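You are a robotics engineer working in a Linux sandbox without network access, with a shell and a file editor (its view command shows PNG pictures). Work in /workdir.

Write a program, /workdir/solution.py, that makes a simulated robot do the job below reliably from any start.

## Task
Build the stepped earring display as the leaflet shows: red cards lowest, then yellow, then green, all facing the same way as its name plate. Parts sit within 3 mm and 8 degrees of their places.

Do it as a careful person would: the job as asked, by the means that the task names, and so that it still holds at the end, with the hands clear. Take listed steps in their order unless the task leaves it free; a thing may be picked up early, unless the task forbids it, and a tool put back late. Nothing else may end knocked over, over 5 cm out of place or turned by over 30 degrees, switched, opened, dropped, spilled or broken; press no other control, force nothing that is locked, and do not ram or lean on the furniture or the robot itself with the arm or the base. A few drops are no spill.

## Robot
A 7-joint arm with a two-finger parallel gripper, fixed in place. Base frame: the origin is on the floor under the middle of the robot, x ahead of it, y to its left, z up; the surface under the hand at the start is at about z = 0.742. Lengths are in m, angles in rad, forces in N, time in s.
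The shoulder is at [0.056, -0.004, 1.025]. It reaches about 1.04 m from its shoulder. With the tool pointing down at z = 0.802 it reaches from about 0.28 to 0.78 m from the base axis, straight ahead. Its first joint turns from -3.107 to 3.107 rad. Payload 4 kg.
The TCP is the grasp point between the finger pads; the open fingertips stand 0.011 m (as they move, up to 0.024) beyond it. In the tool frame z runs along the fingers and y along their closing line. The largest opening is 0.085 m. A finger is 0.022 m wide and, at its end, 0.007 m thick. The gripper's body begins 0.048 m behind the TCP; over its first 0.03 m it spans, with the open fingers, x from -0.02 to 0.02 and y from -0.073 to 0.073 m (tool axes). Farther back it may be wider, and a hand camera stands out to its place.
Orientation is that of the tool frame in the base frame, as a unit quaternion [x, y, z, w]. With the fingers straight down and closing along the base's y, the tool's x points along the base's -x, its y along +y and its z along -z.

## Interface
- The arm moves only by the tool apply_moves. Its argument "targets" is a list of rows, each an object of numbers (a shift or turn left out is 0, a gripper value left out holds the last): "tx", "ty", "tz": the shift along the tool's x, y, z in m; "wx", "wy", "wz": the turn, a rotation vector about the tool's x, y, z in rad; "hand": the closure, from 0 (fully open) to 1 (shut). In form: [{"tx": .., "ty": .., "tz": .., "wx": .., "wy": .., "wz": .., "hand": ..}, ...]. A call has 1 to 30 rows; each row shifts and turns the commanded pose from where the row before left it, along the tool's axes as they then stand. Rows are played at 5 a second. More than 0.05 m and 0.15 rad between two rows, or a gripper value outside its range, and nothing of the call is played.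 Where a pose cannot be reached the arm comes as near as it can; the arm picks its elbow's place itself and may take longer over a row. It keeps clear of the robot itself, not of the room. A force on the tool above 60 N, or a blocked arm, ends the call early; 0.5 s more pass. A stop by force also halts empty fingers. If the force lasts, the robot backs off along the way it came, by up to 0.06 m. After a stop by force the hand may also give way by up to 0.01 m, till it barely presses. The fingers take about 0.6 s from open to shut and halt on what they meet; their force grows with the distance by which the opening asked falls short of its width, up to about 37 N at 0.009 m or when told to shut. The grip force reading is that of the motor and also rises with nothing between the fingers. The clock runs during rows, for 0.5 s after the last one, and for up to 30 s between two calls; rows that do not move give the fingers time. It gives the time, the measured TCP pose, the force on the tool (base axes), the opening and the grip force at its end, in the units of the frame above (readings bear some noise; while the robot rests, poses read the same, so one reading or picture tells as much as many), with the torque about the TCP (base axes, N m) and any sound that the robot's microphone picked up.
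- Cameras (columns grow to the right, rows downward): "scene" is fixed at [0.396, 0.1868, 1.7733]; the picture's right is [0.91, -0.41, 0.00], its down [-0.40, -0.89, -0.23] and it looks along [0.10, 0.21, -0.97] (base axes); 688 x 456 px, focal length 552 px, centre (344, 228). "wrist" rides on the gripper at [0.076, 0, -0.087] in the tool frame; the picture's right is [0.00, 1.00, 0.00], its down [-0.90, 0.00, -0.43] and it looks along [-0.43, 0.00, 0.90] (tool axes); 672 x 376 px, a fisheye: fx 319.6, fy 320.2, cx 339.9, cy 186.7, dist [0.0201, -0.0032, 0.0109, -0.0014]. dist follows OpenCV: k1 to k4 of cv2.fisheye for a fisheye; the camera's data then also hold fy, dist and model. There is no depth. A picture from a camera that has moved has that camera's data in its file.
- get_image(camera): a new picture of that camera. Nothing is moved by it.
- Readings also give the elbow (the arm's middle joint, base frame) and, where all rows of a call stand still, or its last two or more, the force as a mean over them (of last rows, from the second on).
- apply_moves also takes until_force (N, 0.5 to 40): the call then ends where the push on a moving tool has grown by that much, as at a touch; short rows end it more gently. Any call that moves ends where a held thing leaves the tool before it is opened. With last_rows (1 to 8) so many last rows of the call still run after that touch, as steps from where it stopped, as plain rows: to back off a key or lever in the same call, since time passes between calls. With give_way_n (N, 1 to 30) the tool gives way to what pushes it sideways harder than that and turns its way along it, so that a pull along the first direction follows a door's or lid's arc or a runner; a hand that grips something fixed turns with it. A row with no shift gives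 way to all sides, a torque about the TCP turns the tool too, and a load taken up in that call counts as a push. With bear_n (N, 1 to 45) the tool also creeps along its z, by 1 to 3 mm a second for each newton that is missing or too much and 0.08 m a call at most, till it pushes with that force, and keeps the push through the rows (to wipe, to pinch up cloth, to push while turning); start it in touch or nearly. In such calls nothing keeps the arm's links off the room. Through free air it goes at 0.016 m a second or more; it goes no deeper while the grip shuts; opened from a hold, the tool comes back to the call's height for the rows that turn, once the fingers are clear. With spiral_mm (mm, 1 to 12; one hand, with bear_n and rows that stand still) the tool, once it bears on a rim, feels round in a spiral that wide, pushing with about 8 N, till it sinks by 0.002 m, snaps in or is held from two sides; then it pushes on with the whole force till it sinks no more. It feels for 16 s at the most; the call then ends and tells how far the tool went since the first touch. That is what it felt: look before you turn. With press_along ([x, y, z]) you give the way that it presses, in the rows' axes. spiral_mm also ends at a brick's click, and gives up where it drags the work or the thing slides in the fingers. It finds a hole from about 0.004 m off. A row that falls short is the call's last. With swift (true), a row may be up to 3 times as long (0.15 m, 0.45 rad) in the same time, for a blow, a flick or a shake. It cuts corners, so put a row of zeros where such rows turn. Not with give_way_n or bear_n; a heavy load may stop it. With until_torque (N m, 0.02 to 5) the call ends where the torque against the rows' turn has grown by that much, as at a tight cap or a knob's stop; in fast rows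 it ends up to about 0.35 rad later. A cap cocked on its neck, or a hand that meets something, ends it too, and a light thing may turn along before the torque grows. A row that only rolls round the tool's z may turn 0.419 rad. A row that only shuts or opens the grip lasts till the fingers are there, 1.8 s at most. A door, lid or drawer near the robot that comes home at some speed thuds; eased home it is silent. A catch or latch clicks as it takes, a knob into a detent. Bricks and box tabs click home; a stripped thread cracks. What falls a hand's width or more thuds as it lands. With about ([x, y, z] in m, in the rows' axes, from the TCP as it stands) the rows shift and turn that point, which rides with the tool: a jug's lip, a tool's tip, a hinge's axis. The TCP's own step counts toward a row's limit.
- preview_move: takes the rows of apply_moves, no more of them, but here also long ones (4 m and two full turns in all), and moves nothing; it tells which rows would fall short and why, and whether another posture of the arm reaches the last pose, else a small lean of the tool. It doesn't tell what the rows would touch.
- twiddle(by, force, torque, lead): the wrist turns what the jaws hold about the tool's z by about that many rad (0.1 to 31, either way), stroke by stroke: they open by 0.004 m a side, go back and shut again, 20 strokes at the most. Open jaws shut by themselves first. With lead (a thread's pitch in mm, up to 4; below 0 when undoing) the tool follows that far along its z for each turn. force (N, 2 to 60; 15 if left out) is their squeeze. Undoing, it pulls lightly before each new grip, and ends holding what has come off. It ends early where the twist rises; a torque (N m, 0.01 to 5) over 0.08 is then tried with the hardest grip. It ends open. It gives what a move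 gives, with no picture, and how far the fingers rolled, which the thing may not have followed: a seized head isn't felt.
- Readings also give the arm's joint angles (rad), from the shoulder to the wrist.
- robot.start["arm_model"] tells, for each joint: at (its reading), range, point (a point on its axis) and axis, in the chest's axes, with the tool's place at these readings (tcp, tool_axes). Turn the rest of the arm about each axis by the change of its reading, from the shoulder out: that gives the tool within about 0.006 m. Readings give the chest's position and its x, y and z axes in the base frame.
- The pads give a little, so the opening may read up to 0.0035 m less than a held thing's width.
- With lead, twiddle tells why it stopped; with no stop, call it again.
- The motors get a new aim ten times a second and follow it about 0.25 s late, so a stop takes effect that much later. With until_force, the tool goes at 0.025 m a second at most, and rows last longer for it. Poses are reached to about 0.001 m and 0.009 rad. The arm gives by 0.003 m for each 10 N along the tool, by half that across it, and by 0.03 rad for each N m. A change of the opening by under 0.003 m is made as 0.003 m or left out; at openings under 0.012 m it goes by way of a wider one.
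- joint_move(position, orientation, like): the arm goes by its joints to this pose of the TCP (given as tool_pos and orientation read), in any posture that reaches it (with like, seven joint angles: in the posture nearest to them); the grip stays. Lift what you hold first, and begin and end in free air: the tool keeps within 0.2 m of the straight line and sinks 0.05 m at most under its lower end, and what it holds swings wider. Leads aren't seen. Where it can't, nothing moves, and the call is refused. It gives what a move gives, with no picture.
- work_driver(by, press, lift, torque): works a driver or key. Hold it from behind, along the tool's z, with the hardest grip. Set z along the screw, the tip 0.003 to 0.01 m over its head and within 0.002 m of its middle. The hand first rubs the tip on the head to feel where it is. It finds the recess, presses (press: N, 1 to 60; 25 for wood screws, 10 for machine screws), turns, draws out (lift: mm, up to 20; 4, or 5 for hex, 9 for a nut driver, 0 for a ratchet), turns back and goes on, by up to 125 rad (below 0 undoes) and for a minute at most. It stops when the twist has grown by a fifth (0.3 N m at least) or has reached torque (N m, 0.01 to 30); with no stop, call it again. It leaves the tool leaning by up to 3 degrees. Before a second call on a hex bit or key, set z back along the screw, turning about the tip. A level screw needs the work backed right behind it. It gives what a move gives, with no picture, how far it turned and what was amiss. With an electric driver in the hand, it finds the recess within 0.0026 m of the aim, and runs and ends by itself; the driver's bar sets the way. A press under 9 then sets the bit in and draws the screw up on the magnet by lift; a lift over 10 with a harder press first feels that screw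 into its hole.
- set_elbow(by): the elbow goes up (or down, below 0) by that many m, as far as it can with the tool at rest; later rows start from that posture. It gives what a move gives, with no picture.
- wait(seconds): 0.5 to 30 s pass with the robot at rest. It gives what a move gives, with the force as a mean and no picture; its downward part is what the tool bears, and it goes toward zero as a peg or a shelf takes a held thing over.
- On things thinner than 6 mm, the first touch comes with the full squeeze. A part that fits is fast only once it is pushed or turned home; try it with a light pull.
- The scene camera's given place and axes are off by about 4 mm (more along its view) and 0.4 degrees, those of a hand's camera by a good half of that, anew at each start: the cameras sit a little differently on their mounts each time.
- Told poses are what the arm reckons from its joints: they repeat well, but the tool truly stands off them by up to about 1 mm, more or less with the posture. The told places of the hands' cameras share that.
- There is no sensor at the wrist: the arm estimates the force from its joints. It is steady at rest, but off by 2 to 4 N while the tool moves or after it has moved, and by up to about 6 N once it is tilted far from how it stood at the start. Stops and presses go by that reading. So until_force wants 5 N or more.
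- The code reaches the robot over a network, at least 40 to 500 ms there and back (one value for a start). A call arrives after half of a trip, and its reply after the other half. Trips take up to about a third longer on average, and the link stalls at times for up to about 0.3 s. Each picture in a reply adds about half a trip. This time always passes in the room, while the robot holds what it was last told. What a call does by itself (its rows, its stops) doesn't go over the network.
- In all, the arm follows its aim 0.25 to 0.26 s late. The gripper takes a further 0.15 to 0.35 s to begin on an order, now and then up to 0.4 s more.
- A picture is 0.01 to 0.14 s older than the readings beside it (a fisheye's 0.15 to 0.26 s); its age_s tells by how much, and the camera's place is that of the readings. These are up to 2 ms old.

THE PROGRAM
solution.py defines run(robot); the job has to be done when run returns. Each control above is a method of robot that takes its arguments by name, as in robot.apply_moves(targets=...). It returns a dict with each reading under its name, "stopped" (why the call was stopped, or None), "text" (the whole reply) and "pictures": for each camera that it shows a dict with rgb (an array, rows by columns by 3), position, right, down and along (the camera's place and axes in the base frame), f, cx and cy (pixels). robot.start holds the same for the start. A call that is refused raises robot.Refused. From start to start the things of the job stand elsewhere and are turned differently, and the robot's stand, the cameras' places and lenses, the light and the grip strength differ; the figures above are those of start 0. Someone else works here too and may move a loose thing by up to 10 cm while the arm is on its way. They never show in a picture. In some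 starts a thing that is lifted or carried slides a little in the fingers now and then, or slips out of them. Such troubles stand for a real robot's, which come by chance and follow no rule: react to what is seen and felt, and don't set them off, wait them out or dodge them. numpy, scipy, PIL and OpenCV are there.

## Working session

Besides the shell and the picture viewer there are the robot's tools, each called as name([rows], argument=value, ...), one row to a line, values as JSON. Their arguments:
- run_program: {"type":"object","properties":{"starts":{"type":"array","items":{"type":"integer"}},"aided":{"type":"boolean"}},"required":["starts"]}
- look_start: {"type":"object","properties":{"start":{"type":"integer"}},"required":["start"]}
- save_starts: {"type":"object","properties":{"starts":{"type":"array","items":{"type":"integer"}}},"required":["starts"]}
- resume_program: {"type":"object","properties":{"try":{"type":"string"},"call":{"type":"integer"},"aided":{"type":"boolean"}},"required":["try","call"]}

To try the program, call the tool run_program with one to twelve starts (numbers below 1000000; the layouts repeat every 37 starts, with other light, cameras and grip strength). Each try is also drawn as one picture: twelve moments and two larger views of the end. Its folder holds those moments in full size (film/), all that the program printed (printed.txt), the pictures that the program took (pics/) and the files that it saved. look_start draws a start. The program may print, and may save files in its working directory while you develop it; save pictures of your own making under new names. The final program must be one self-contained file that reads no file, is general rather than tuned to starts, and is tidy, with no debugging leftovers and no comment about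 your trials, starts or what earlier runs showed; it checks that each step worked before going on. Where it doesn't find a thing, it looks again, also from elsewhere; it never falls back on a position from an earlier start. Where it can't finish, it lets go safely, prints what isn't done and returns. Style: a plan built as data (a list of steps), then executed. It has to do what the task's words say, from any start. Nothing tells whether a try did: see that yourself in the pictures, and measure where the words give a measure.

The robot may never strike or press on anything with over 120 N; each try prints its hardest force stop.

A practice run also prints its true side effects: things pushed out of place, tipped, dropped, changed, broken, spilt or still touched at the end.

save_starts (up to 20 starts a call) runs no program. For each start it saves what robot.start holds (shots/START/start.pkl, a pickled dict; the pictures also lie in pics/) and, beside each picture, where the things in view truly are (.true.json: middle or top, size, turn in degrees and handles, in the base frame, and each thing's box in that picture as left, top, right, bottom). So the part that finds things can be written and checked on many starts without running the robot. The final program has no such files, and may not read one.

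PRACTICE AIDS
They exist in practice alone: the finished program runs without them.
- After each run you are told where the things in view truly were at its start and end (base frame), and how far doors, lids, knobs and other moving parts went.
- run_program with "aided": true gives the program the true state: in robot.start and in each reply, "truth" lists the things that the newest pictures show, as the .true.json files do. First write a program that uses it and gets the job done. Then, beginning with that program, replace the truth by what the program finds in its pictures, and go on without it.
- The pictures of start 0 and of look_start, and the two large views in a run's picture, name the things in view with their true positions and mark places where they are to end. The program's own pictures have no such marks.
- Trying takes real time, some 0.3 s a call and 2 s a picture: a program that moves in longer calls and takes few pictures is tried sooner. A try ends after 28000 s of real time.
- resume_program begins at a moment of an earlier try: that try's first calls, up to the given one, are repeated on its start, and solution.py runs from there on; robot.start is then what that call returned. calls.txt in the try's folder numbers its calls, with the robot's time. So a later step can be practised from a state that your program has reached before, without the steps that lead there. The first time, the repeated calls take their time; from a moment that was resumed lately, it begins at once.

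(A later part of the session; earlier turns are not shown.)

```bash
cd /workdir && cat src/75_slide.py src/45_fallen.py; cat dev/trace.py dev/mk.py dev/b6.py dev/inject.py dev/b2.py dev/last.sh dev/at2.py dev/ed.py
```

```text
# ---------------------------------------------------------------- sliding a card that lies flat
# Such a card is slid until its top end stands out over the table's edge, and is taken there by its faces.
# A place is the x and y of the card's middle and the heading of its top end.

BERTH = 0.32              # how far to the robot's right the card is taken off the edge
OVERHANG = 0.0235
PRESSING = 0.016          # the opening of the fingers that bear on the card
HEADINGS, STRIDE = 24, 3  # the grid on which a way is sought: headings, and cells of the chart to a step

# tool: where the fingertips meet the card; stroke: the card's shift in x and y and its turn
Slide = namedtuple("Slide", "cost tool stroke opening")


def place_of(card):
    return np.array([*card.middle[:2], np.arctan2(card.pose[1, 2], card.pose[0, 2])])


def place_at_edge(top, along, overhang):
    return np.array([*apply(top.edge, (along, CARD_HEIGHT / 2 - overhang, 0))[:2], heading(top.edge) - np.pi / 2])


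def hindrance(bench, card):
    """The cost of a metre of sliding for each heading, counted from the card's own, and each grid cell."""
    top, under = bench.top, ndimage.binary_dilation(bench.top.footprint(card.skin), iterations=2)
    walls, steps = top.things.copy(), np.zeros_like(under)
    for mask, height in [(top.holder, bench.table + BOARD),
                         *((top.footprint(part.skin), part.pose[2, 3] + part.shape.height) for part in bench.others())]:
        if height < card.middle[2] + 0.01 and (mask & under).any():
            steps |= mask
        else:
            walls |= ndimage.binary_dilation(mask)
    offsets = CELL * (np.stack(np.meshgrid(range(61), range(61)), -1) - 30)
    costs = []
    for angle in place_of(card)[2] + np.arange(HEADINGS // 2) * 2 * np.pi / HEADINGS:
        outside = (np.abs(offsets @ turn(z=angle)[:2, :2]) - (CARD_HEIGHT / 2, 0.022)).max(-1)
        wall, near, step, brink = (
            cv2.filter2D(np.float32(mask), -1, kernel / kernel.sum())[::STRIDE, ::STRIDE]
            for mask, margin in ((walls, 0.001), (walls | steps | ~top.top, 0.022), (steps, 0.001), (~top.top, 0.001))
            for kernel in [ramp(outside, margin, -0.001)])
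        costs.append(1 + 100 * ramp(wall, 0, 0.1) + 100 * wall + 4 * ramp(near, 0, 0.15) + 3 * ramp(step, 0, 0.05)
                     + 100 * brink)
    return np.array(costs * 2)


def plan_stroke(bench, card, goal):
    """The first straight stroke of the cheapest way to a place: a shift in x and y, and a turn."""
    def cost_of(cells):
        lengths = np.linalg.norm(np.diff(cells, axis=0) * metres, axis=1)
        return lengths * ndimage.map_coordinates(costs, (cells[1:] + cells[:-1]).T / 2, order=1, mode="grid-wrap")

    costs, start = hindrance(bench, card), place_of(card)
    scale = np.array([STRIDE * CELL, STRIDE * CELL, 2 * np.pi / HEADINGS])
    metres = scale[::-1] * [0.03, 1, 1]
    first, last = (np.rint((place - [*bench.top.corner[:2], start[2]]) / scale).astype(int)[::-1] for place in (start, goal))
    nodes = np.arange(costs.size).reshape(costs.shape)
    moves = np.array([(1, 0, 0), (0, 1, 0), (0, 0, 1), (0, 1, 1), (0, 1, -1)])
    here, there = np.tile(nodes.ravel(), len(moves)), np.ravel([np.roll(nodes, move, (0, 1, 2)) for move in moves])
    weights = np.repeat(np.linalg.norm(moves * metres, axis=1), costs.size) * (costs.flat[here] + costs.flat[there])
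    route, end = ([np.ravel_multi_index(cell, costs.shape, mode="wrap")] for cell in (first, last))
    onward = dijkstra(csr_matrix((weights, (here, there))), directed=False, indices=end[0], return_predecessors=True)[1]
    while onward[route[-1]] >= 0:
        route.append(onward[route[-1]])
    cells = np.column_stack(np.unravel_index(route, costs.shape)).astype(float)
    cells[:, 0] = np.unwrap(cells[:, 0] * scale[2]) / scale[2]
    spent = np.cumsum([0, *cost_of(cells)])
    reach = max(k for k in range(len(cells)) if cost_of(np.linspace(cells[0], cells[k], 100)).sum() < spent[k] + 0.06)
    stroke = (cells[reach] - cells[0])[::-1] * scale
    print("  route %d of %d cost %.2f" % (reach, len(cells) - 1, spent[-1]), mm(stroke))  # DEBUG
    return stroke


def swept(T, card, stroke):
    """The poses that T passes through as it rides with a card through a stroke."""
    middle, count = pose(card.middle), int(max(np.hypot(*stroke[:2]) / 0.02, abs(stroke[2]) / 0.3)) + 2
    return [moved(middle, part * [1, 1, 0], part * UP) @ inverse(middle) @ T for part in np.linspace(0, stroke, count)]


def presses(bench, card, stroke):
    """Ways to slide a card with the fingertips bearing on it."""
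    for lean, (x, z), roll in itertools.product(
            (0, 0.25, -0.25, 0.5, -0.5), ((0, 0), (0, -0.01), (0, 0.01), (0.009, 0), (-0.009, 0)), np.arange(8) * np.pi / 4):
        spot = card.pose @ shift(x, 0, CARD_HEIGHT / 2 + z)
        tool = tool_pose(spot[:3, 3] + (0.002 + 0.011 * abs(np.sin(lean))) * UP, place_of(card)[2] + roll)
        brink = min(bench.top.inland(T[:3, 3]) for T in swept(spot, card, stroke))
        cost = 3 * abs(lean) + 50 * abs(x + z) + 0.2 * abs(np.sin(roll)) + 200 * max(0.0, 0.012 - brink)
        yield Slide(cost, tool @ turn(y=lean) @ shift(z=-fingertip(PRESSING)), stroke, PRESSING)


def pushes(card, way, length):
    """Ways to push a sloping card off what it leans on, with the shut fingers behind its edge."""
    frame = pose(card.middle, (0, 0, np.arctan2(way[1], way[0])))
    points = apply(inverse(frame), card.skin)
    for lean, aside, roll in itertools.product(
            ((0, 0, 0), (0, 0.45, 0), (0, -0.3, 0), (0.35, 0, 0), (-0.35, 0, 0)),
            (0, 0.011, -0.011, 0.021, -0.021), np.arange(4) * np.pi / 2):
        band = points[np.abs(points[:, 1] - aside) < 0.011]
        if len(band):
            rear = band[band[:, 0] < band[:, 0].min() + 0.006]
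            tool = tool_pose((0, 0, 0), roll, lean) @ shift(z=-fingertip(0.0))
            hand = apply(tool, hand_skin(0.0))
            tips = hand[hand[:, 2] < hand[:, 2].min() + 0.009]
            by = (rear[:, 0].min() - tips[:, 0].max() - 0.003, aside, rear[:, 2].max() - tips[:, 2].min())
            yield Slide(np.abs(lean).sum() + 30 * abs(aside), frame @ moved(tool, by), length * frame[:3, 0], 0.0)


def plan_slide(bench, card, stroke, stalls):
    """How to get a card on along a stroke. After stalls, other ways than the best one come first."""
    downhill = card.pose[:3, 1] * np.sign(card.pose[2, 1]) * [1, 1, 0]
    way = unit(stroke * [1, 1, 0])
    if card.middle[2] > bench.table + 0.005:
        stroke = stroke * 0.12 / max(0.12, np.hypot(*stroke[:2]))
    choices = [presses(bench, card, stroke)] if downhill @ way < 0.12 and np.linalg.norm(downhill) < 0.55 else []
    if np.linalg.norm(downhill) > 0.1:
        level = np.cross(UP, downhill) * (1 if np.cross(UP, downhill) @ way > 0 else -1)
        choices += [pushes(card, downhill, 0.04), pushes(card, level, 0.05), pushes(card, -level, 0.05)]
    for slides in (choices * 2)[stalls % len(choices):]:
        best = Slide(2 * BLOCKED, None, None, None)
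        for slide in slides:
            worst = 0.0
            for tool in swept(slide.tool, card, slide.stroke):
                if slide.cost + worst < best.cost:
                    worst = max(worst, awkwardness(bench, tool, slide.opening))
            best = min(best, slide._replace(cost=slide.cost + worst), key=lambda slide: slide.cost)
        if best.tool is not None:
            print("  press" if best.opening else "  push", "%.1f" % best.cost, mm(best.stroke), "lean %.2f" % (np.pi - tilt(best.tool)))  # DEBUG
            return best
    raise Trouble(f"the fingers cannot get at the fallen {card.kind}")


# ---------------------------------------------------------------- finding a part that has fallen

VOXEL = 0.004
CARD_STOCK = np.array([1.2, 1.0, 0.96])     # a card's colour as a multiple of the table's


def paints_of(view, kind, table_colour, others):
    """How much each pixel looks like the body and like the top of a part, leaving out known parts."""
    family = SHAPES[kind].family
    if family == "post":
        paints = np.dstack([view.paint["yellow"]] * 2)
    else:
        stock = view.like(table_colour * CARD_STOCK, 0.15, 0.6)
        stock *= 0.4 + 0.6 * ramp(view.rgb[..., 1] / table_colour[1], 0.6, 1.5)
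        paints = np.dstack([stock, np.maximum(stock, view.paint[kind.split()[0]])])
        paints *= 1 - view.like(table_colour, 0.08, 0.3)[..., None]
    paints = cv2.morphologyEx(paints.astype(np.float32), cv2.MORPH_CLOSE, np.ones((5, 5), np.uint8))
    for part in others:
        if part.shape.family == family:
            paints[filled(view.project(part.skin), paints.shape[:2])] = 0.1
    return cv2.GaussianBlur(paints, (0, 0), 1.2)


def cloud(views, paints, cells, top, others):
    """For each cell in space, the mean paints of the pictures that show it against the table."""
    def shows(view, points):
        behind = view.eye + (points - view.eye) * ((view.eye - top.corner)[2] / (view.eye - points)[:, 2:])
        return view.sees(points, others) & (top.read(1.0 * top.top, behind) > 0.5) & (top.from_things(behind) > 0.006)

    votes = np.array([sample(paint, view.project(cells.reshape(len(cells), -1, 3))).reshape(-1, 2)
                      for view, paint in zip(views, paints)])
    likely = np.flatnonzero(votes[..., 1].sum(0) > 1.0)
    seen = np.array([shows(view, cells.reshape(-1, 3)[likely]) for view in views])[..., None]
    field = np.zeros(votes.shape[1:])
    field[likely] = (votes[:, likely] * seen).sum(0) / (seen.sum(0) + 1.5)
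    return field.T.reshape(2, *cells.shape[:3])


def feelers(kind):
    """Rows of points round a part's middle, the paint that is asked for there, and its weight."""
    half = SHAPES[kind].height / 2
    if SHAPES[kind].family == "post":
        body = [(*place, z) for place in ring(0.006)[::3] for z in np.linspace(0.003 - half, half - 0.003, 5)]
        top = [(0, 0, half + z) for z in (0.004, 0.008, 0.011)]
        beside = [(*place, z) for place in ring(0.019)[::2] for z in (0.004 - half, 0, half - 0.004, half + 0.006)]
    else:
        xs = np.linspace(-0.018, 0.018, 4)
        body = list(itertools.product(xs, [0], np.linspace(-0.026, 0.01, 4)))
        top = list(itertools.product(xs, [0], (0.018, 0.026)))
        beside = [*itertools.product((-0.028, 0.028), [0], np.linspace(-0.026, 0.026, 4)),
                  *itertools.product(xs, [0], (-0.036, 0.036)),
                  *itertools.product((-0.018, 0.018), (-0.012, 0.012), (-0.026, 0.01))]
    return [(np.array(body), 0, 0.75), (np.array(top), 1, 0.25), (np.array(beside), 0, -0.7)]


def rough_poses(fields, corner, kind):
    """Poses in which a part fills one of the dense places of a cloud, by a random search."""
    random, rows = np.random.default_rng(0), feelers(kind)
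    dense = ndimage.gaussian_filter(fields[0] ** 2, 2)
    peaks = np.argwhere((dense == ndimage.maximum_filter(dense, 13)) & (dense > 0.005))
    for peak in sorted(peaks, key=lambda cell: -dense[tuple(cell)])[:5]:
        turns = Rotation.from_quat(random.normal(size=(300, 4))).as_matrix()
        middles, best = np.tile(peak * VOXEL, (len(turns), 1)), np.full(len(turns), -np.inf)
        for scale in np.geomspace(1, 0.06, 150):
            new_turns = Rotation.from_rotvec(random.normal(0, 0.35 * scale, middles.shape)).as_matrix() @ turns
            new_middles = middles + random.normal(0, 0.009 * scale, middles.shape)
            score = 0
            for points, paint, weight in rows:
                cells = (new_turns @ points.T + new_middles[..., None]).transpose(1, 0, 2) / VOXEL
                score += weight * ndimage.map_coordinates(fields[paint], cells, order=1).mean(1)
            better = score > best
            turns[better], middles[better], best[better] = new_turns[better], new_middles[better], score[better]
        kept = []
        for i in np.argsort(-best):
            if len(kept) < 6 and all(turns[i, :, 2] @ T[:3, 2] < 0.9 for T in kept):
                kept.append(pose(corner + middles[i], turns[i]) @ shift(z=-SHAPES[kind].height / 2))
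        yield from kept


def turned_over(part):
    """A part as it lies, and turned by half a turn about its x, its y and its z."""
    half = shift(z=part.shape.height / 2)
    return [Part(part.kind, part.pose @ half @ pose(rotation=spin) @ inverse(half))
            for spin in (np.zeros(3), *np.pi * AXES)]


def by_band(views, card, last, others):
    """The card turned so that its band is where the pictures show one.

    Where they show none, it has its back to them and is taken to have toppled from the pose last.
    """
    def likelihood(card):
        facing = np.mean([unit(card.middle - view.eye) @ card.pose[:3, 1] for view in views])
        return colouring(views, card, others) - 0.15 * facing + 0.04 * card.pose[:3, 0] @ last[:3, 0]

    return max(turned_over(card), key=likelihood)


def find_fallen(views, lost, near, top, others):
    """The pose of a lost part that lies anyhow near a point on the table, or None."""
    def merit(part):
        sunk = max(0.0, near[2] - 0.002 - part.skin[:, 2].min(), 0.008 - top.from_things([part.middle])[0])
        return agreement(views, [part], others) - 30 * sunk

    corner = near - [0.16, 0.16, VOXEL]
    cells = corner + VOXEL * np.stack(np.indices((80, 80, 42)), -1)
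    fields = cloud(views, [paints_of(view, lost.kind, top.colour, others) for view in views], cells, top, others)
    found = [Part(lost.kind, guess) for guess in (lost.pose, *rough_poses(fields, corner, lost.kind))]
    for count in (len(found), 8, 4):
        found = found[:count]
        if lost.shape.family == "card":
            found = [by_band(views, card, lost.pose, others) for card in found]
        for part in found:
            fit(views, [[part]], FREE, others, radius=4)
        found.sort(key=merit, reverse=True)
    print("  fallen", *["%.2f z%.0f %s|" % (merit(p), 1000 * (p.middle[2] - near[2]), p.pose[2, :3].round(2)) for p in found[:3]])  # DEBUG
    return found[0].pose if merit(found[0]) > 0.42 else None



import pickle as _pickle, sys as _sys, time as _time, traceback as _tb
_LOG=[]
np.set_printoptions(precision=2,suppress=True,linewidth=200)
def _dump(parts): return [(p.kind,p.pose.copy(),p.slotted) for p in parts]
_snap=Bench.snap
def _snap2(self):
    v=_snap(self)
    tag='/'.join(f.name for f in _tb.extract_stack()[-5:-1] if f.name[0] not in '<_')
    v.index=len(_LOG)
    _LOG.append(dict(tag=tag,tool=v.tool,opening=v.opening,mount=self.mount.copy(),held=self.held and (self.held.kind,self.held.pose.copy()),built=_dump(self.built),loose=_dump(self.loose),t=self.arm.reading['t'],eye=v.told[:3,3].copy(),table=self.table,lost=_dump(self.lost)))
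    if self.top and not hasattr(self,'_saved'): self._saved=1;_pickle.dump({k:(np.float32(x) if k in('grid','fields') else x) for k,x in self.top.__dict__.items()},open('top.pkl','wb'))
    return v
Bench.snap=_snap2
_ff=find_fallen
def find_fallen(views,lost,near,top,others):
    _LOG[-1]['seek']=([v.index for v in views],lost.kind,lost.pose.copy(),near.copy());out=_ff(views,lost,near,top,others);_LOG[-1]['found']=out
    return out
_run=run
class _Spy:
    def __init__(s,r): s.r=r;s.start=r.start;s.Refused=r.Refused;s.n=0;s.f=open('moves.txt','w');s.log=[]
    def __getattr__(s,name):
        def call(**k):
            s.n+=1
            out=getattr(s.r,name)(**k)
            if 'tool_pos' in out:
                s.log.append((s.n,name,k,{a:b for a,b in out.items() if a!='pictures'}))
                print(s.n,name,len(k.get('targets',())),'t',out['t'],np.array(out['tool_pos'])*1000,'q',np.array(out['joint angles']),'F',out['ft_force'],'op',out['opening'],out['stopped'] or '',file=s.f,flush=True)
            elif 'truth' in out: s.log.append((s.n,name,k,{'truth':out['truth']}))
            return out
        return call
def run(robot):
    t0=_time.process_time()
    spy=_Spy(robot);_pickle.dump(robot.start,open('start.pkl','wb'));_out=_sys.stdout;_sys.stdout=open('out.txt','w',buffering=1)
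    try: _run(spy)
    except Exception: print(''.join(_tb.format_exc().splitlines(True)[-7:]),spy.log[-1][3].get('text'))
    finally:
        _pickle.dump(spy.log,open('calls.pkl','wb'))
        _pickle.dump(_LOG,open('log.pkl','wb'))
        _sys.stdout=_out
        print('cpu %.0f pics %d'%(_time.process_time()-t0,len(_LOG)))
# mk.py body.py run:logindex ... -> solution.py that restores the state nearest to robot.start and runs body(builder)
exec(open('/workdir/dev/off.py').read())
import base64,zlib
states=[]
for a in sys.argv[2:]:
    r,i=a.split(':');d=glob.glob('/workdir/runs/'+r)[-1]
    st=pickle.load(open(d+'/start.pkl','rb'));st.pop('text',None)
    for p in st['pictures'].values(): p['rgb']=p['rgb'][:2,:2]
    log=pickle.load(open(d+'/log.pkl','rb'));e=log[int(i)]
    e['held0']=([None]+[l['held'] for l in log[:int(i)+1] if l['held']])[-1]
    if os.path.exists(d+'/top.pkl'): top=topof(r)
    else:
        r0=sorted(glob.glob('/workdir/runs/01[678]_'+d.split('_')[-1]))[-1].split('/')[-1];lg,get=load(r0);e0=lg[[k for k,l in enumerate(lg) if l['loose']][0]+2]
        parts=undump(e0['built'])+undump(e0['loose']);b=parts[0].middle;sh=np.array([0.056,-0.004]);F=pose((*b[:2],e0['table']),(0,0,np.arctan2(*(b[:2]-sh)[::-1])-np.pi/2))
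        top=Tabletop(Chart([get(k,e0['mount']) for k in range(11)],apply(F,(0,-.08,0)),.5),parts,pose((*sh,e0['table']),F[:3,:3]))
    e['top']={k:x for k,x in top.__dict__.items() if k not in('grid','fields')}
    st0=sorted(glob.glob('/workdir/runs/0*_'+d.split('_')[-1]+'/start.pkl'))
    for f in st0:
        if st['t']>1:
            st=pickle.load(open(f,'rb'));st.pop('text',None)
            for p in st['pictures'].values(): p['rgb']=p['rgb'][:2,:2]
    states.append((st,e))
src=''.join(open(f).read() for f in sorted(glob.glob('/workdir/src/*.py')))
src+=open(sys.argv[1]).read()
if states: src+='''
def run(robot):
    import pickle,base64,zlib
    now=robot.start
    st,e=min(pickle.loads(zlib.decompress(base64.b64decode(%r))),key=lambda s:abs(s[1]['t']-now['t']))
    robot.start=st;B=Builder(robot);b=B.bench
    B.arm.reading=robot.wait(seconds=0.5);B.arm.aim=B.arm.tool
    b.mount,b.table=e['mount'],e['table'];b.built=[Part(*x) for x in e['built']];b.loose=[Part(*x) for x in e['loose']]
    for s in PLAN:
        for p in b.built:
            if s.arguments and p.kind==s.arguments[0] and distance(p.pose,b.base.pose@shift(*s.arguments[1]))<.01: B.fitted[s.arguments[1]]=p
    B.held0=e['held0'];b.top=Tabletop.__new__(Tabletop);b.top.__dict__.update(e['top']);b.top.grid=Chart([],b.top.corner+[.5,.5,0],.5).grid
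    b.top.fields=[CELL*(ndimage.distance_transform_edt(~m)-ndimage.distance_transform_edt(m)) for m in (b.top.things,b.top.holder)]
    b.lost=[Part(*x) for x in e.get('lost',[])]
    body(B)
'''%base64.b64encode(zlib.compress(pickle.dumps(states)))
else: src+='''
def run(robot): body(Builder(robot))
'''
open('/workdir/solution.py','w').write(src+open('/workdir/dev/trace.py').read())
def body(B):
    b,arm=B.bench,B.arm
    if not b.lost: b.held=Part(*B.held0);b.lose_held()
    kind=b.lost[-1].kind;B.rise();b.take_stock(b.look_again(0))
    s=[s for s in PLAN if s.arguments and s.arguments[0]==kind and s.arguments[1] not in B.fitted][0]
    try: B.recover(b.strays(kind)[-1],B.seat(*s.arguments))
    except Trouble as t: print('TROUBLE',t);return
    s.action(B,*s.arguments)
INJECT=[]
_play=Arm.play
def _play2(self,rows,**o):
    if INJECT and self.opening<0.03 and not o:
        if INJECT[0]<len(rows):
            r=INJECT.pop();rows=rows[:r+3];rows[r]['hand']=float(1-(self.opening+0.006)/WIDEST)
            _play(self,rows);_play(self,[{'hand':1.0},{'tx':0.0}]);self.aim=self.tool;print('INJECTED',r,mm(self.tool[:3,3]))
            raise Dropped('the part has slipped out of the fingers')
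        INJECT[0]-=len(rows)
    return _play(self,rows,**o)
Arm.play=_play2
INJECT=[]
_play=Arm.play
def _play2(self,rows,**o):
    if INJECT and self.opening<0.03 and not o:
        if INJECT[0]<len(rows):
            r=INJECT.pop();rows=rows[:r+3];rows[r]['hand']=float(1-(self.opening+0.006)/WIDEST)
            _play(self,rows);_play(self,[{'hand':1.0},{'tx':0.0}]);self.aim=self.tool;print('INJECTED',r,mm(self.tool[:3,3]))
            raise Dropped('the part has slipped out of the fingers')
        INJECT[0]-=len(rows)
    return _play(self,rows,**o)
Arm.play=_play2
def body(B):
    b,arm=B.bench,B.arm
    B.rise();b.take_stock(b.look_again(0))
    rng=np.random.default_rng(int(b.base.pose[0,3]*1e5))
    for k,s in enumerate(PLAN[9:17]):
        if k in (2,5): s.action(B,*s.arguments);continue
        kind,place=s.arguments
        try:
            B.take(*min([(p,plan_grasp(b,p,B.seat(kind,place))) for p in b.loose if p.kind==kind],key=lambda x:x[1].cost))
            INJECT.append(int(rng.integers(1,11)));B.put(kind,place)
        except Trouble as t:
            print(t);b.held=None;INJECT.clear();at=arm.tool[:3,3];B.rise();b.look(b.frame_at(at),CLOSE_UP)
    b.look_again(0);b.look(b.frame_at(b.base.middle)@shift(x=-.18),CLOSE_UP)
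#!/bin/bash
# last.sh [n]: filtered output of the last n runs
for d in $(ls -d /workdir/runs/* | tail -${1:-1}); do echo; echo "== $(basename $d)"; grep -v -E "^  (display|part|stock|dragged)|^CHECK" $d/out.txt | sed -E 's/^(  fallen[^|]*)\|.*/\1/; s/^(  down [^]]*\]).*/\1/; s/^(  found [0-9]+).*/\1/; s/^RESCUE ([a-z]+ [a-z]+) [0-9.]+$/R/; s/^(  slide.*held [0-9]+) \[.*\]/\1/' | tr -s ' ' | cut -c1-130 | awk '/^ /{printf "%s;",$0;next}{printf "\n%s",$0}' | head -${2:-60}; done
# at2.py run -> for each seek: log index and the call number right after it
import sys,glob,pickle
for r in sys.argv[1:]:
    d=glob.glob('/workdir/runs/'+r)[-1];log=pickle.load(open(d+'/log.pkl','rb'))
    calls=[(int(l.split()[0]),float(l.split()[1])) for l in open(d+'/calls.txt') if l[0].isdigit()]
    print(r,*['i%d/c%d'%(i,max(n for n,u in calls if u<=e['t']+.01)) for i,e in enumerate(log) if 'seek' in e])
def sub(f,a,b,n=1):
    f='/workdir/src/'+f;s=open(f).read(); assert a in s,(f,a); open(f,'w').write(s.replace(a,b,n))
def between(f,a,b,new):
    f='/workdir/src/'+f;s=open(f).read(); i=s.index(a); j=s.index(b,i) if b else len(s); open(f,'w').write(s[:i]+new+s[j:])
```

```bash
cd /workdir && cat src/30_vision.py src/40_search.py
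```

```text
# ---------------------------------------------------------------- pictures

def ramp(value, low, high):
    return np.clip((value - low) / (high - low), 0, 1)


def sample(image, pixels, how=cv2.INTER_LINEAR):
    """An image's values at an array of pixel places with two leading axes."""
    return cv2.remap(image, np.ascontiguousarray(pixels, np.float32), None, how, borderMode=cv2.BORDER_REPLICATE)


class View:
    """A picture with its camera. tool, opening and held tell what the hand hides in it."""

    def __init__(self, picture, mount, tool=None, opening=None, held=None):
        self.rgb = np.asarray(picture["rgb"], np.float32)
        axes = np.column_stack([picture[key] for key in ("right", "down", "along")])
        self.told = pose(picture["position"], Rotation.from_matrix(axes).as_matrix())
        self.pose = self.told @ mount
        self.focal = np.array([picture["f"], picture.get("fy", picture["f"])])
        self.centre = np.array([picture["cx"], picture["cy"]]) - 0.5
        self.fisheye = picture.get("dist")
        self.tool, self.opening, self.held = tool, opening, held

    @property
    def eye(self):
        return self.pose[:3, 3]

    def project(self, points):
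        q = (points - self.eye) @ self.pose[:3, :3]
        if self.fisheye is None:
            return q[..., :2] / np.maximum(q[..., 2:], 1e-3) * self.focal + self.centre
        radius = np.hypot(q[..., 0], q[..., 1]) + 1e-12
        angle = np.arctan2(radius, q[..., 2])
        bent = angle * np.polyval([*self.fisheye[::-1], 1], np.minimum(angle, 1.5) ** 2)
        return q[..., :2] * (bent / radius)[..., None] * self.focal + self.centre

    def sees(self, points, others=(), owner=None):
        """Which points lie in the picture and are hidden neither by the hand nor by a part."""
        pixels = self.project(points)
        seen = ((pixels > 4) & (pixels < np.array(self.rgb.shape[1::-1]) - 5)).all(1)
        if self.fisheye is not None:
            seen &= np.linalg.norm(pixels - self.centre, axis=1) < 335
        if self.tool is not None:
            back = inverse(self.tool)
            near = np.flatnonzero(seen & (pixels[:, 1] > self.centre[1]))
            eye, local = apply(back, self.eye), apply(back, points[near])
            for box in finger_boxes(self.opening):
                seen[near] &= ~box.hides(eye, local, 0.001 if owner is self.held is not None else 0.002)
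        for part in [*others, self.held]:
            if part is not None and part is not owner:
                seen &= ~part.hides(self.eye, points, 0.0008)
        if owner is not None:
            seen &= ~owner.hides(self.eye, points, -0.0009)
        return seen

    @cached_property
    def grain(self):
        """The direction of the edges as a doubled angle, with a length that grows with contrast."""
        smooth = cv2.GaussianBlur(self.rgb, (0, 0), 0.8)
        gx, gy = (cv2.Sobel(smooth, cv2.CV_32F, *order, scale=1 / 8) for order in ((1, 0), (0, 1)))
        power = (gx * gx + gy * gy).sum(2) + (2.5 + 0.02 * smooth.mean(2)) ** 2
        return np.dstack([(gx * gx - gy * gy).sum(2) / power, 2 * (gx * gy).sum(2) / power])

    @cached_property
    def paint(self):
        """For each kind of surface, how much each pixel looks like it, from 0 to 1."""
        smooth = cv2.GaussianBlur(self.rgb, (0, 0), 0.7)
        hue, saturation, value = cv2.split(cv2.cvtColor(smooth, cv2.COLOR_RGB2HSV))
        red, green, blue = cv2.split(smooth + 4)
        kernel = np.ones((15, 15), np.uint8)

        def tint(middle, spread, least):
            away = np.abs((hue - middle + 180) % 360 - 180)
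            return ramp(away, spread + 8, spread) * ramp(saturation, least, least + 0.15) * ramp(value, 15, 30)

        wood = ramp(red / green, 1.03, 1.15)
        return {"red": tint(3, 17, 0.3), "yellow": tint(48, 12, 0.42), "green": tint(113, 33, 0.15),
                "wood": wood, "walnut": wood * ramp(green / np.median(green), 1.0, 0.7),
                "ridge": ramp(blue / cv2.morphologyEx(blue, cv2.MORPH_OPEN, kernel[:11, :11]), 1.05, 1.4),
                "groove": ramp(green / cv2.morphologyEx(green, cv2.MORPH_CLOSE, kernel), 0.8, 0.5),
                "glint": ramp(green / cv2.morphologyEx(green, cv2.MORPH_OPEN, kernel), 1.2, 1.8)
                * ramp(green / blue, 1.4, 1.9)}

    def like(self, colour, tolerance, darkest):
        """How near each pixel is to a colour in any shade down to darkest times as bright, from 0 to 1."""
        red, green, blue = cv2.split(np.log((cv2.GaussianBlur(self.rgb, (0, 0), 1.2) + 4) / np.float32(colour + 4)))
        away = np.hypot(red - green, 0.7 * (blue - green))
        return ramp(away, 1.3 * tolerance, 0.7 * tolerance) * ramp(np.exp(green), 0.7 * darkest, 1.3 * darkest)


# ---------------------------------------------------------------- measuring

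Outline = namedtuple("Outline", "points pixels normals dark")

# How far a fit may shift a part along, and turn it about, its own x, y and z.
SLIDING = (0.02, 0.02, 0.0003, 1e-4, 1e-4, 0.2)
LEVEL = (0.02, 0.02, 0.002, 1e-4, 1e-4, 0.2)
LEANING = (0.005, 0.005, 0.0003, 0.1, 1e-4, 0.05)
FLOATING = (0.02, 0.02, 0.02, 1e-4, 1e-4, 0.2)
LYING = (0.02, 0.0003, 0.02, 1e-4, 0.2, 1e-4)
ACROSS = (1e-5, 0.01, 1e-5, 1e-5, 1e-5, 0.03)
FREE = (0.01, 0.01, 0.01, 0.1, 0.1, 0.1)
IN_HAND = (0.0002, 0.0001, 0.0001, 0.001, 0.001, 0.001)
IN_SEAT = (0.001, 0.001, 0.0001, 1e-4, 1e-4, 0.005)
IN_SLOT = (0.0007, 0.0003, 0.0003, 0.03, 0.001, 0.005)


def outline(view, parts, others=()):
    """The edges of some parts as this picture should show them."""
    rows = []
    for part in parts:
        edges = part.edges(view.eye)
        edges = edges[np.abs((unit(edges[:, :3] - view.eye) * edges[:, 3:6]).sum(1)) < 0.98]
        near = [other for other in {*parts, *others} if distance(other.pose, part.pose) < 0.25]
        rows.append(edges[view.sees(edges[:, :3], near, part)])
    rows = np.vstack(rows)
    points = rows[:, :3]
    pixels = view.project(points)
    normals = unit(view.project(points + 1e-4 * rows[:, 3:6]) - pixels)[:, ::-1] * [1, -1]
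    inward = view.project(points + 1e-4 * rows[:, 6:9]) - pixels
    normals *= np.where((inward * normals).sum(1) < 0, -1, 1)[:, None]
    return Outline(points, pixels, normals, rows[:, 9])


def support(view, pixels, normals):
    """For rows of pixel places, how far the picture has an edge with that normal at each: -1 to 1."""
    doubled = np.column_stack([normals[:, 0] ** 2 - normals[:, 1] ** 2, 2 * normals.prod(1)])
    return (sample(view.grain, pixels) * doubled).sum(-1)


def agreement(views, parts, others=()):
    """How well the pictures bear out the parts' outline: about 0.1 where they are not there."""
    votes = [np.zeros(10)]
    for view in views:
        seen = outline(view, parts, others)
        if len(seen.points):
            votes.append(support(view, seen.pixels[None], seen.normals)[0])
    return float(np.concatenate(votes).mean())


def best_offset(view, seen, radius):
    """The shift in pixels at which an outline agrees best with the picture."""
    ticks = np.arange(-radius, radius + 1.0)
    offsets = np.stack(np.meshgrid(ticks, ticks), -1).reshape(-1, 2)
    some = slice(None, None, len(seen.points) // 300 + 1)
    score = support(view, seen.pixels[some] + offsets[:, None], seen.normals[some]).mean(1)
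    return offsets[np.argmax(score - 0.04 * (offsets ** 2).sum(1) / radius ** 2)]


def match(view, seen, window, offset):
    """How far along its normal the picture's edge lies from each sample, and how plain it is."""
    steps = np.arange(-window - 2, window + 2.1, 0.5)
    across = seen.pixels[:, None] + offset + steps[:, None] * seen.normals[:, None]
    along = 0.7 * (seen.normals[:, ::-1] * [1, -1])[:, None]
    profile = sum(sample(view.rgb, across + k * along, cv2.INTER_CUBIC) for k in (-1, 0, 1)) / 3
    slope = 2 * ndimage.gaussian_filter1d(profile, 1.3, axis=1, order=1)
    strength = np.where(seen.dark[:, None] > 0, np.maximum(-slope.sum(2) / 1.7, 0), np.linalg.norm(slope, axis=2))
    before, here, after, steps = strength[:, :-2], strength[:, 1:-1], strength[:, 2:], steps[1:-1]
    merit = ((here >= before) & (here > after) & (np.abs(steps) <= window)) * np.sqrt(here)
    rows, best = np.arange(len(here)), (merit * np.exp(-(steps / window) ** 2)).argmax(1)
    before, here, after = before[rows, best], here[rows, best], after[rows, best]
    fine = np.clip(0.25 * (before - after) / np.minimum(before - 2 * here + after, -1e-6), -0.5, 0.5)
    return steps[best] + fine, ramp(here, 3, 13) * (merit[rows, best] > 0)


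def fit(views, groups, freedom, others=(), radius=5, calibrate=False):
    """Moves each rigid group of parts until its outline lies on the edges in the pictures.

    radius is how many pixels the outlines may be off at first. With calibrate, the camera's
    seat on the hand is fitted too and the views are corrected by it.
    """
    everything = [*others, *itertools.chain(*groups)]
    spread = np.concatenate([np.tile(freedom, len(groups)), np.tile([2e-4] * 3 + [3e-4] * 3, len(views)),
                             np.repeat([0.004, 0.008] if calibrate else [1e-7, 1e-7], 3)])
    total = np.zeros(len(spread))
    starts = [view.pose for view in views]
    for reach, window in ((radius, 3), (radius // 2, 3), (0, 3), (0, 2), (0, 1.5), (0, 1.5)):
        normal, right = np.diag(spread ** -2.0), -total / spread ** 2
        for (v, view), (g, group) in itertools.product(enumerate(views), enumerate(groups)):
            seen = outline(view, group, everything)
            if len(seen.points) < 8:
                continue
            offset = best_offset(view, seen, reach) if reach else np.zeros(2)
            miss, weight = match(view, seen, window, offset)
            weight = weight / (1 + (4 * miss / window) ** 2) / 0.5 ** 2
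            slope = np.column_stack([((view.project(seen.points + 1e-5 * axis) - seen.pixels) * seen.normals).sum(1)
                                     for axis in AXES]) / 1e-5
            own, camera = group[0].pose[:3, :3], view.pose[:3, :3]
            twist, swing = (np.cross(seen.points - centre, slope) for centre in (group[0].pose[:3, 3], view.eye))
            jacobian = np.hstack([slope @ own, twist @ own, -slope, -swing, -slope @ camera, -swing @ camera])
            blocks = (g, len(groups) + v, len(groups) + len(views))
            columns = np.concatenate([np.arange(6) + 6 * block for block in blocks])
            normal[np.ix_(columns, columns)] += jacobian.T @ (jacobian * weight[:, None])
            right[columns] += jacobian.T @ (weight * (miss + seen.normals @ offset))
        change = np.linalg.solve(normal, right)
        total += change
        for group, twist in zip(groups, change.reshape(-1, 2, 3)):
            carry(group, group[0].pose @ pose(*twist))
        mount = pose(*total[-6:].reshape(2, 3))
        for view, start, twist in zip(views, starts, total.reshape(-1, 2, 3)[len(groups):]):
            view.pose = moved(start, *twist) @ mount
    for view, start in zip(views, starts):
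        view.pose = start @ mount


def fit_in_slot(views, card, others):
    """Fits a card that is thought to be upright but may lean either way in its slot."""
    def leaning(angle):
        return Part(card.kind, leant(card.pose, angle, SLOT_DEPTH / 2), slotted=True)

    card.pose = max(map(leaning, np.linspace(-0.12, 0.12, 13)), key=lambda part: agreement(views, [part], others)).pose
    fit(views, [[card]], IN_SLOT, others, radius=0)


def fit_standing(views, part, others):
    """Fits a part that stands on the table, or a card in its holder."""
    fit(views, [[part]], SLIDING, others, radius=4)
    if part.slotted and 0.15 < agreement(views, [part], others) < 0.55:
        fit(views, [[part]], LEANING, others, radius=2)


def carry(group, goal):
    """Puts a group's first part at goal; the others ride along."""
    motion = goal @ inverse(group[0].pose)
    for part in group:
        part.pose = motion @ part.pose


# ---------------------------------------------------------------- searching

CELL = 0.002


def spots(xs, ys):
    return np.array(list(itertools.product(xs, ys)), float)


def ring(radius):
    return circle(np.zeros(3), radius, 0.01)[:, :2]


def probes(family):
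    """What a standing part looks like from above: rows of surface, height, places and weight."""
    if family == "base":
        xs, ys = np.linspace(-0.118, 0.118, 12), np.linspace(-0.073, 0.073, 8)
        around = np.vstack([spots(xs, (-0.09, 0.09)), spots((-0.135, 0.135), ys)])
        within = np.vstack([spots(xs, ys[[0, 3, 4, -1]]), spots(xs[[0, -1]], ys)])
        return [("walnut", BOARD, within, 0.6), ("walnut", BOARD, around, -0.6),
                ("glint", BOARD + 0.011, spots((-PIN_X, PIN_X), (-ROW_PITCH, 0, ROW_PITCH)), 0.6),
                ("glint", BOARD + 0.011, within, -0.6)]
    if family == "rail":
        xs = [-PIN_X, PIN_X, *(k * SLOT_PITCH + d for k in (-1, 0, 1) for d in np.linspace(-0.019, 0.019, 4))]
        return [("groove", BOARD, spots(xs, [0]), 1.2), ("groove", BOARD, spots(xs, (-0.009, 0.009)), -0.7),
                ("groove", BOARD, spots((-0.093, -0.031, 0.031, 0.093), [0]), -0.5),
                ("wood", BOARD, spots(xs, (-0.008, 0.008)), 0.2)]
    if family == "post":
        return [("yellow", height, ring(radius), weight)
                for height in (0.008, 0.024) for radius, weight in ((0.005, 0.5), (0.024, -0.5))]
    top, xs = SLOT_FLOOR + CARD_HEIGHT, np.linspace(-0.02, 0.02, 9)
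    return [("ridge", top, spots(xs, [0]), 1.3), ("ridge", top, spots(xs, (-0.006, 0.006)), -1.0),
            ("ridge", top, spots((-0.028, 0.028), [0]), -0.3)]


class Chart:
    """Pictures laid over one another on level planes above a square of the table."""

    def __init__(self, views, middle, half):
        self.views, self.corner = views, middle - [half, half, 0]
        ticks = np.arange(0, 2 * half, CELL)
        self.grid = self.corner + np.stack([*np.meshgrid(ticks, ticks), np.zeros((len(ticks),) * 2)], -1)
        self.layers = {}

    def places(self, view, height):
        """Where each cell lies in a picture, and whether it shows there."""
        points = self.grid + height * UP
        coarse = points[::3, ::3]
        seen = view.sees(coarse.reshape(-1, 3)).reshape(coarse.shape[:2])
        return view.project(points), seen.repeat(3, 0).repeat(3, 1)[:len(points), :len(points)]

    def layer(self, surface, height):
        if (surface, height) not in self.layers:
            total, count = 0, 0.3
            for view in self.views:
                pixels, seen = self.places(view, height)
                total, count = total + seen * sample(view.paint[surface], pixels), count + seen
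            self.layers[surface, height] = cv2.GaussianBlur((total / count).astype(np.float32), (0, 0), 0.8)
        return self.layers[surface, height]

    def guesses(self, family, count):
        """The likeliest poses of a standing part of this family, the best first."""
        turns = {"post": 1, "card": 24}.get(family, 90)
        best, best_angle = np.full(self.grid.shape[:2], -np.inf), np.zeros(self.grid.shape[:2])
        rows = probes(family)
        half = int(max(np.linalg.norm(row[2], axis=1).max() for row in rows) / CELL) + 2
        for angle in np.arange(turns) * np.pi / turns:
            kernels = {}
            for surface, height, places, weight in rows:
                kernel = kernels.setdefault((surface, height), np.zeros((2 * half + 1,) * 2, np.float32))
                cells = np.rint(places @ turn(z=angle)[:2, :2].T / CELL).astype(int) + half
                np.add.at(kernel, (cells[:, 1], cells[:, 0]), weight / len(places))
            score = sum(cv2.filter2D(self.layer(*key), -1, kernel, borderType=cv2.BORDER_CONSTANT)
                        for key, kernel in kernels.items())
            best_angle[score > best] = angle
            best = np.maximum(best, score)
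        peaks = np.argwhere((best == ndimage.maximum_filter(best, 11)) & (best > 0.1))
        peaks = sorted(map(tuple, peaks), key=lambda cell: -best[cell])[:count]
        self.debug = [best[cell] for cell in peaks]  # DEBUG
        return [pose(self.grid[cell], (0, 0, best_angle[cell])) for cell in peaks]

    def search(self, family, count, known):
        """The standing parts of a family, other than the known ones, that the pictures bear out."""
        found = []
        for guess in self.guesses(family, count):
            if any(part.shape.family == family and distance(part.pose, guess) < 0.012 for part in known):
                continue
            if family == "card":
                part = Part("red card", raised(guess, SLOT_FLOOR), slotted=True)
                fit_standing(self.views, part, known)
                found.append(max((Part(f"{colour} card", part.pose @ turn(z=angle), slotted=True)
                                  for colour in COLOURS for angle in (0, np.pi)),
                                 key=lambda card: colouring(self.views, card, known)))
            else:
                for kind in (kind for kind in SHAPES if SHAPES[kind].family == family):
                    found.append(Part(kind, guess))
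                    fit_standing(self.views, found[-1], known)
        kept = []
        for part in sorted(found, key=lambda part: -agreement(self.views, [part], known)):
            others = known + kept
            if all(other.gap([part.middle]) > 0.005 for other in others) and is_there(self.views, part, others):
                kept.append(part)
        return kept


def filled(corners, shape):
    """A mask of the convex hull of some places, given as column and row."""
    mask = np.zeros(shape, np.uint8)
    if len(corners):
        cv2.fillConvexPoly(mask, cv2.convexHull(np.rint(corners).astype(np.int32)), 1)
    return mask > 0


class Tabletop:
    """The table's colour and extent, the cards' holder, and the things that are not of this job.

    edge is a pose on the table's near edge before the robot, with its y pointing inland.
    """

    def __init__(self, chart, known, robot):
        self.corner, self.grid = chart.corner, chart.grid
        around = apply(known[0].pose, list(itertools.product(np.linspace(-0.16, 0.16, 40), (-0.095, 0.095), [0])))
        self.colour = np.median(np.vstack([sample(view.rgb, view.project(around)[None])[0, view.sees(around, known)]
                                           for view in chart.views]), axis=0)
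        bare = np.zeros(self.grid.shape[:2], bool)
        votes, colours = np.zeros(bare.shape), []
        for view in chart.views:
            pixels, seen = chart.places(view, 0)
            alike = ndimage.binary_opening(sample(view.like(self.colour, 0.08, 0.3), pixels) > 0.5, iterations=2)
            bare |= seen & alike
            votes += seen * (alike - 0.5)
            colours.append(np.ma.array(sample(view.rgb, pixels), mask=np.dstack([~seen] * 3)))
        self.edge = self.find_edge(np.ma.median(np.ma.array(colours), axis=0).filled(0), votes > 0, robot)
        inside = (self.grid - self.edge[:3, 3]) @ self.edge[:3, 1] > 0
        labels = ndimage.label(ndimage.binary_opening(inside & (votes > 0), iterations=3))[0]
        self.top = self.footprint(self.grid[labels == np.bincount(labels.ravel(), minlength=2)[1:].argmax() + 1])
        covered = self.top & ~bare
        for part in known:
            if not part.slotted:
                covered &= ~self.footprint(part.skin)
        covered = ndimage.binary_fill_holes(ndimage.binary_opening(covered, np.ones((7, 7))))
        covered = ndimage.binary_propagation(ndimage.binary_erosion(covered, iterations=12), mask=covered)
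        cards = self.footprint([part.middle for part in known if part.slotted])
        self.holder = ndimage.binary_propagation(cards & covered, mask=covered)
        self.things = covered & ~self.holder
        self.fields = [CELL * (ndimage.distance_transform_edt(~mask) - ndimage.distance_transform_edt(mask))
                       for mask in (self.things, self.holder)]

    def find_edge(self, colours, table, robot):
        """The straight line before the robot along all of which the table's colour gives way to another."""
        def step(edge):
            inland, outside = sample(layers, (apply(edge, sides) - self.corner)[..., :2] / CELL)
            change = np.linalg.norm(np.median(inland - outside, axis=0)[1:])
            return (inland - outside)[:, 0].mean() + 3 * min(change, 0.25) * inland[:, 0].mean() ** 3

        layers = cv2.GaussianBlur(np.dstack([table, np.log(colours + 4)]), (0, 0), 1)
        sides = np.array([[(x, y, 0) for x in np.linspace(-0.3, 0.4, 70)] for y in (0.005, -0.005)])
        return max((robot @ turn(z=angle) @ shift(y=ahead)
                    for angle in np.arange(-0.4, 0.4, 0.008) for ahead in np.arange(0.12, 0.6, 0.003)), key=step)

    def footprint(self, points):
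        return filled((np.reshape(points, (-1, 3)) - self.corner)[:, :2] / CELL, self.grid.shape[:2])

    def read(self, field, points):
        cells = (np.asarray(points) - self.corner)[:, 1::-1] / CELL
        return ndimage.map_coordinates(field, cells.T, order=1, mode="nearest")

    def from_things(self, points):
        """How far points lie from the other things, seen from above; below 0 over them."""
        return self.read(self.fields[0], points)

    def from_holder(self, points):
        return self.read(self.fields[1], points)

    def inland(self, points):
        return apply(inverse(self.edge), points)[..., 1]


def share(views, part, others, surface, *axes):
    """How much the points of a grid in a part's frame look like a kind of surface."""
    points = apply(part.pose, list(itertools.product(*axes)))
    votes = [sample(view.paint[surface], view.project(points)[None])[0, view.sees(points, set(others) - {part})]
             for view in views]
    return float(np.concatenate([[0], *votes]).mean())


def band_share(views, card, others):
    heights = CARD_HEIGHT - np.array([0.004, 0.008, 0.013])
    return share(views, card, others, card.kind.split()[0], np.linspace(-0.019, 0.019, 9), [0], heights)


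def colouring(views, part, others):
    """How far a part has its own colour in the pictures, up to 1."""
    if part.shape.family == "post":
        return share(views, part, others, "yellow", [0], [0], np.linspace(0.1, 0.9, 9) * part.shape.height)
    if part.shape.family != "card":
        return share(views, part, others, "wood", np.linspace(-0.09, 0.09, 9), (-0.008, 0.008), [BOARD])
    views = [view for view in views if unit(part.middle - view.eye) @ part.pose[:3, 1] > 0.2]
    body = share(views, part, others, part.kind.split()[0], (-0.018, 0, 0.018), [0], (0.022, 0.029, 0.036))
    return band_share(views, part, others) - body


def is_there(views, part, others):
    """Whether both outline and colour speak for a part."""
    least = {"base": 0.4, "rail": 0.68, "post": 0.48, "card": 0.42}[part.shape.family]
    return agreement(views, [part], others) > least and colouring(views, part, others) > 0.4


def plate_contrast(views, base):
    """How much paler the middle of the base's front is than its ends, beside the name plate."""
    ratios = []
    for view in views:
        if unit(apply(base, (0, -0.08, 0)) - view.eye) @ base[:3, 1] > 0.15:
            xs = np.linspace(-0.122, 0.122, 62)
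            points = apply(base, [(x, -0.08, BOARD / 2) for x in xs])
            seen, green = view.sees(points), sample(view.rgb, view.project(points)[None])[0, :, 1] + 5
            plate, ends = green[seen & (np.abs(xs) < 0.09)], green[seen & (np.abs(xs) > 0.108)]
            if len(plate) > 15 and len(ends) > 2:
                ratios.append(np.percentile(plate, 60) / np.median(ends))
    return float(np.median(ratios)) if ratios else 0.0
```

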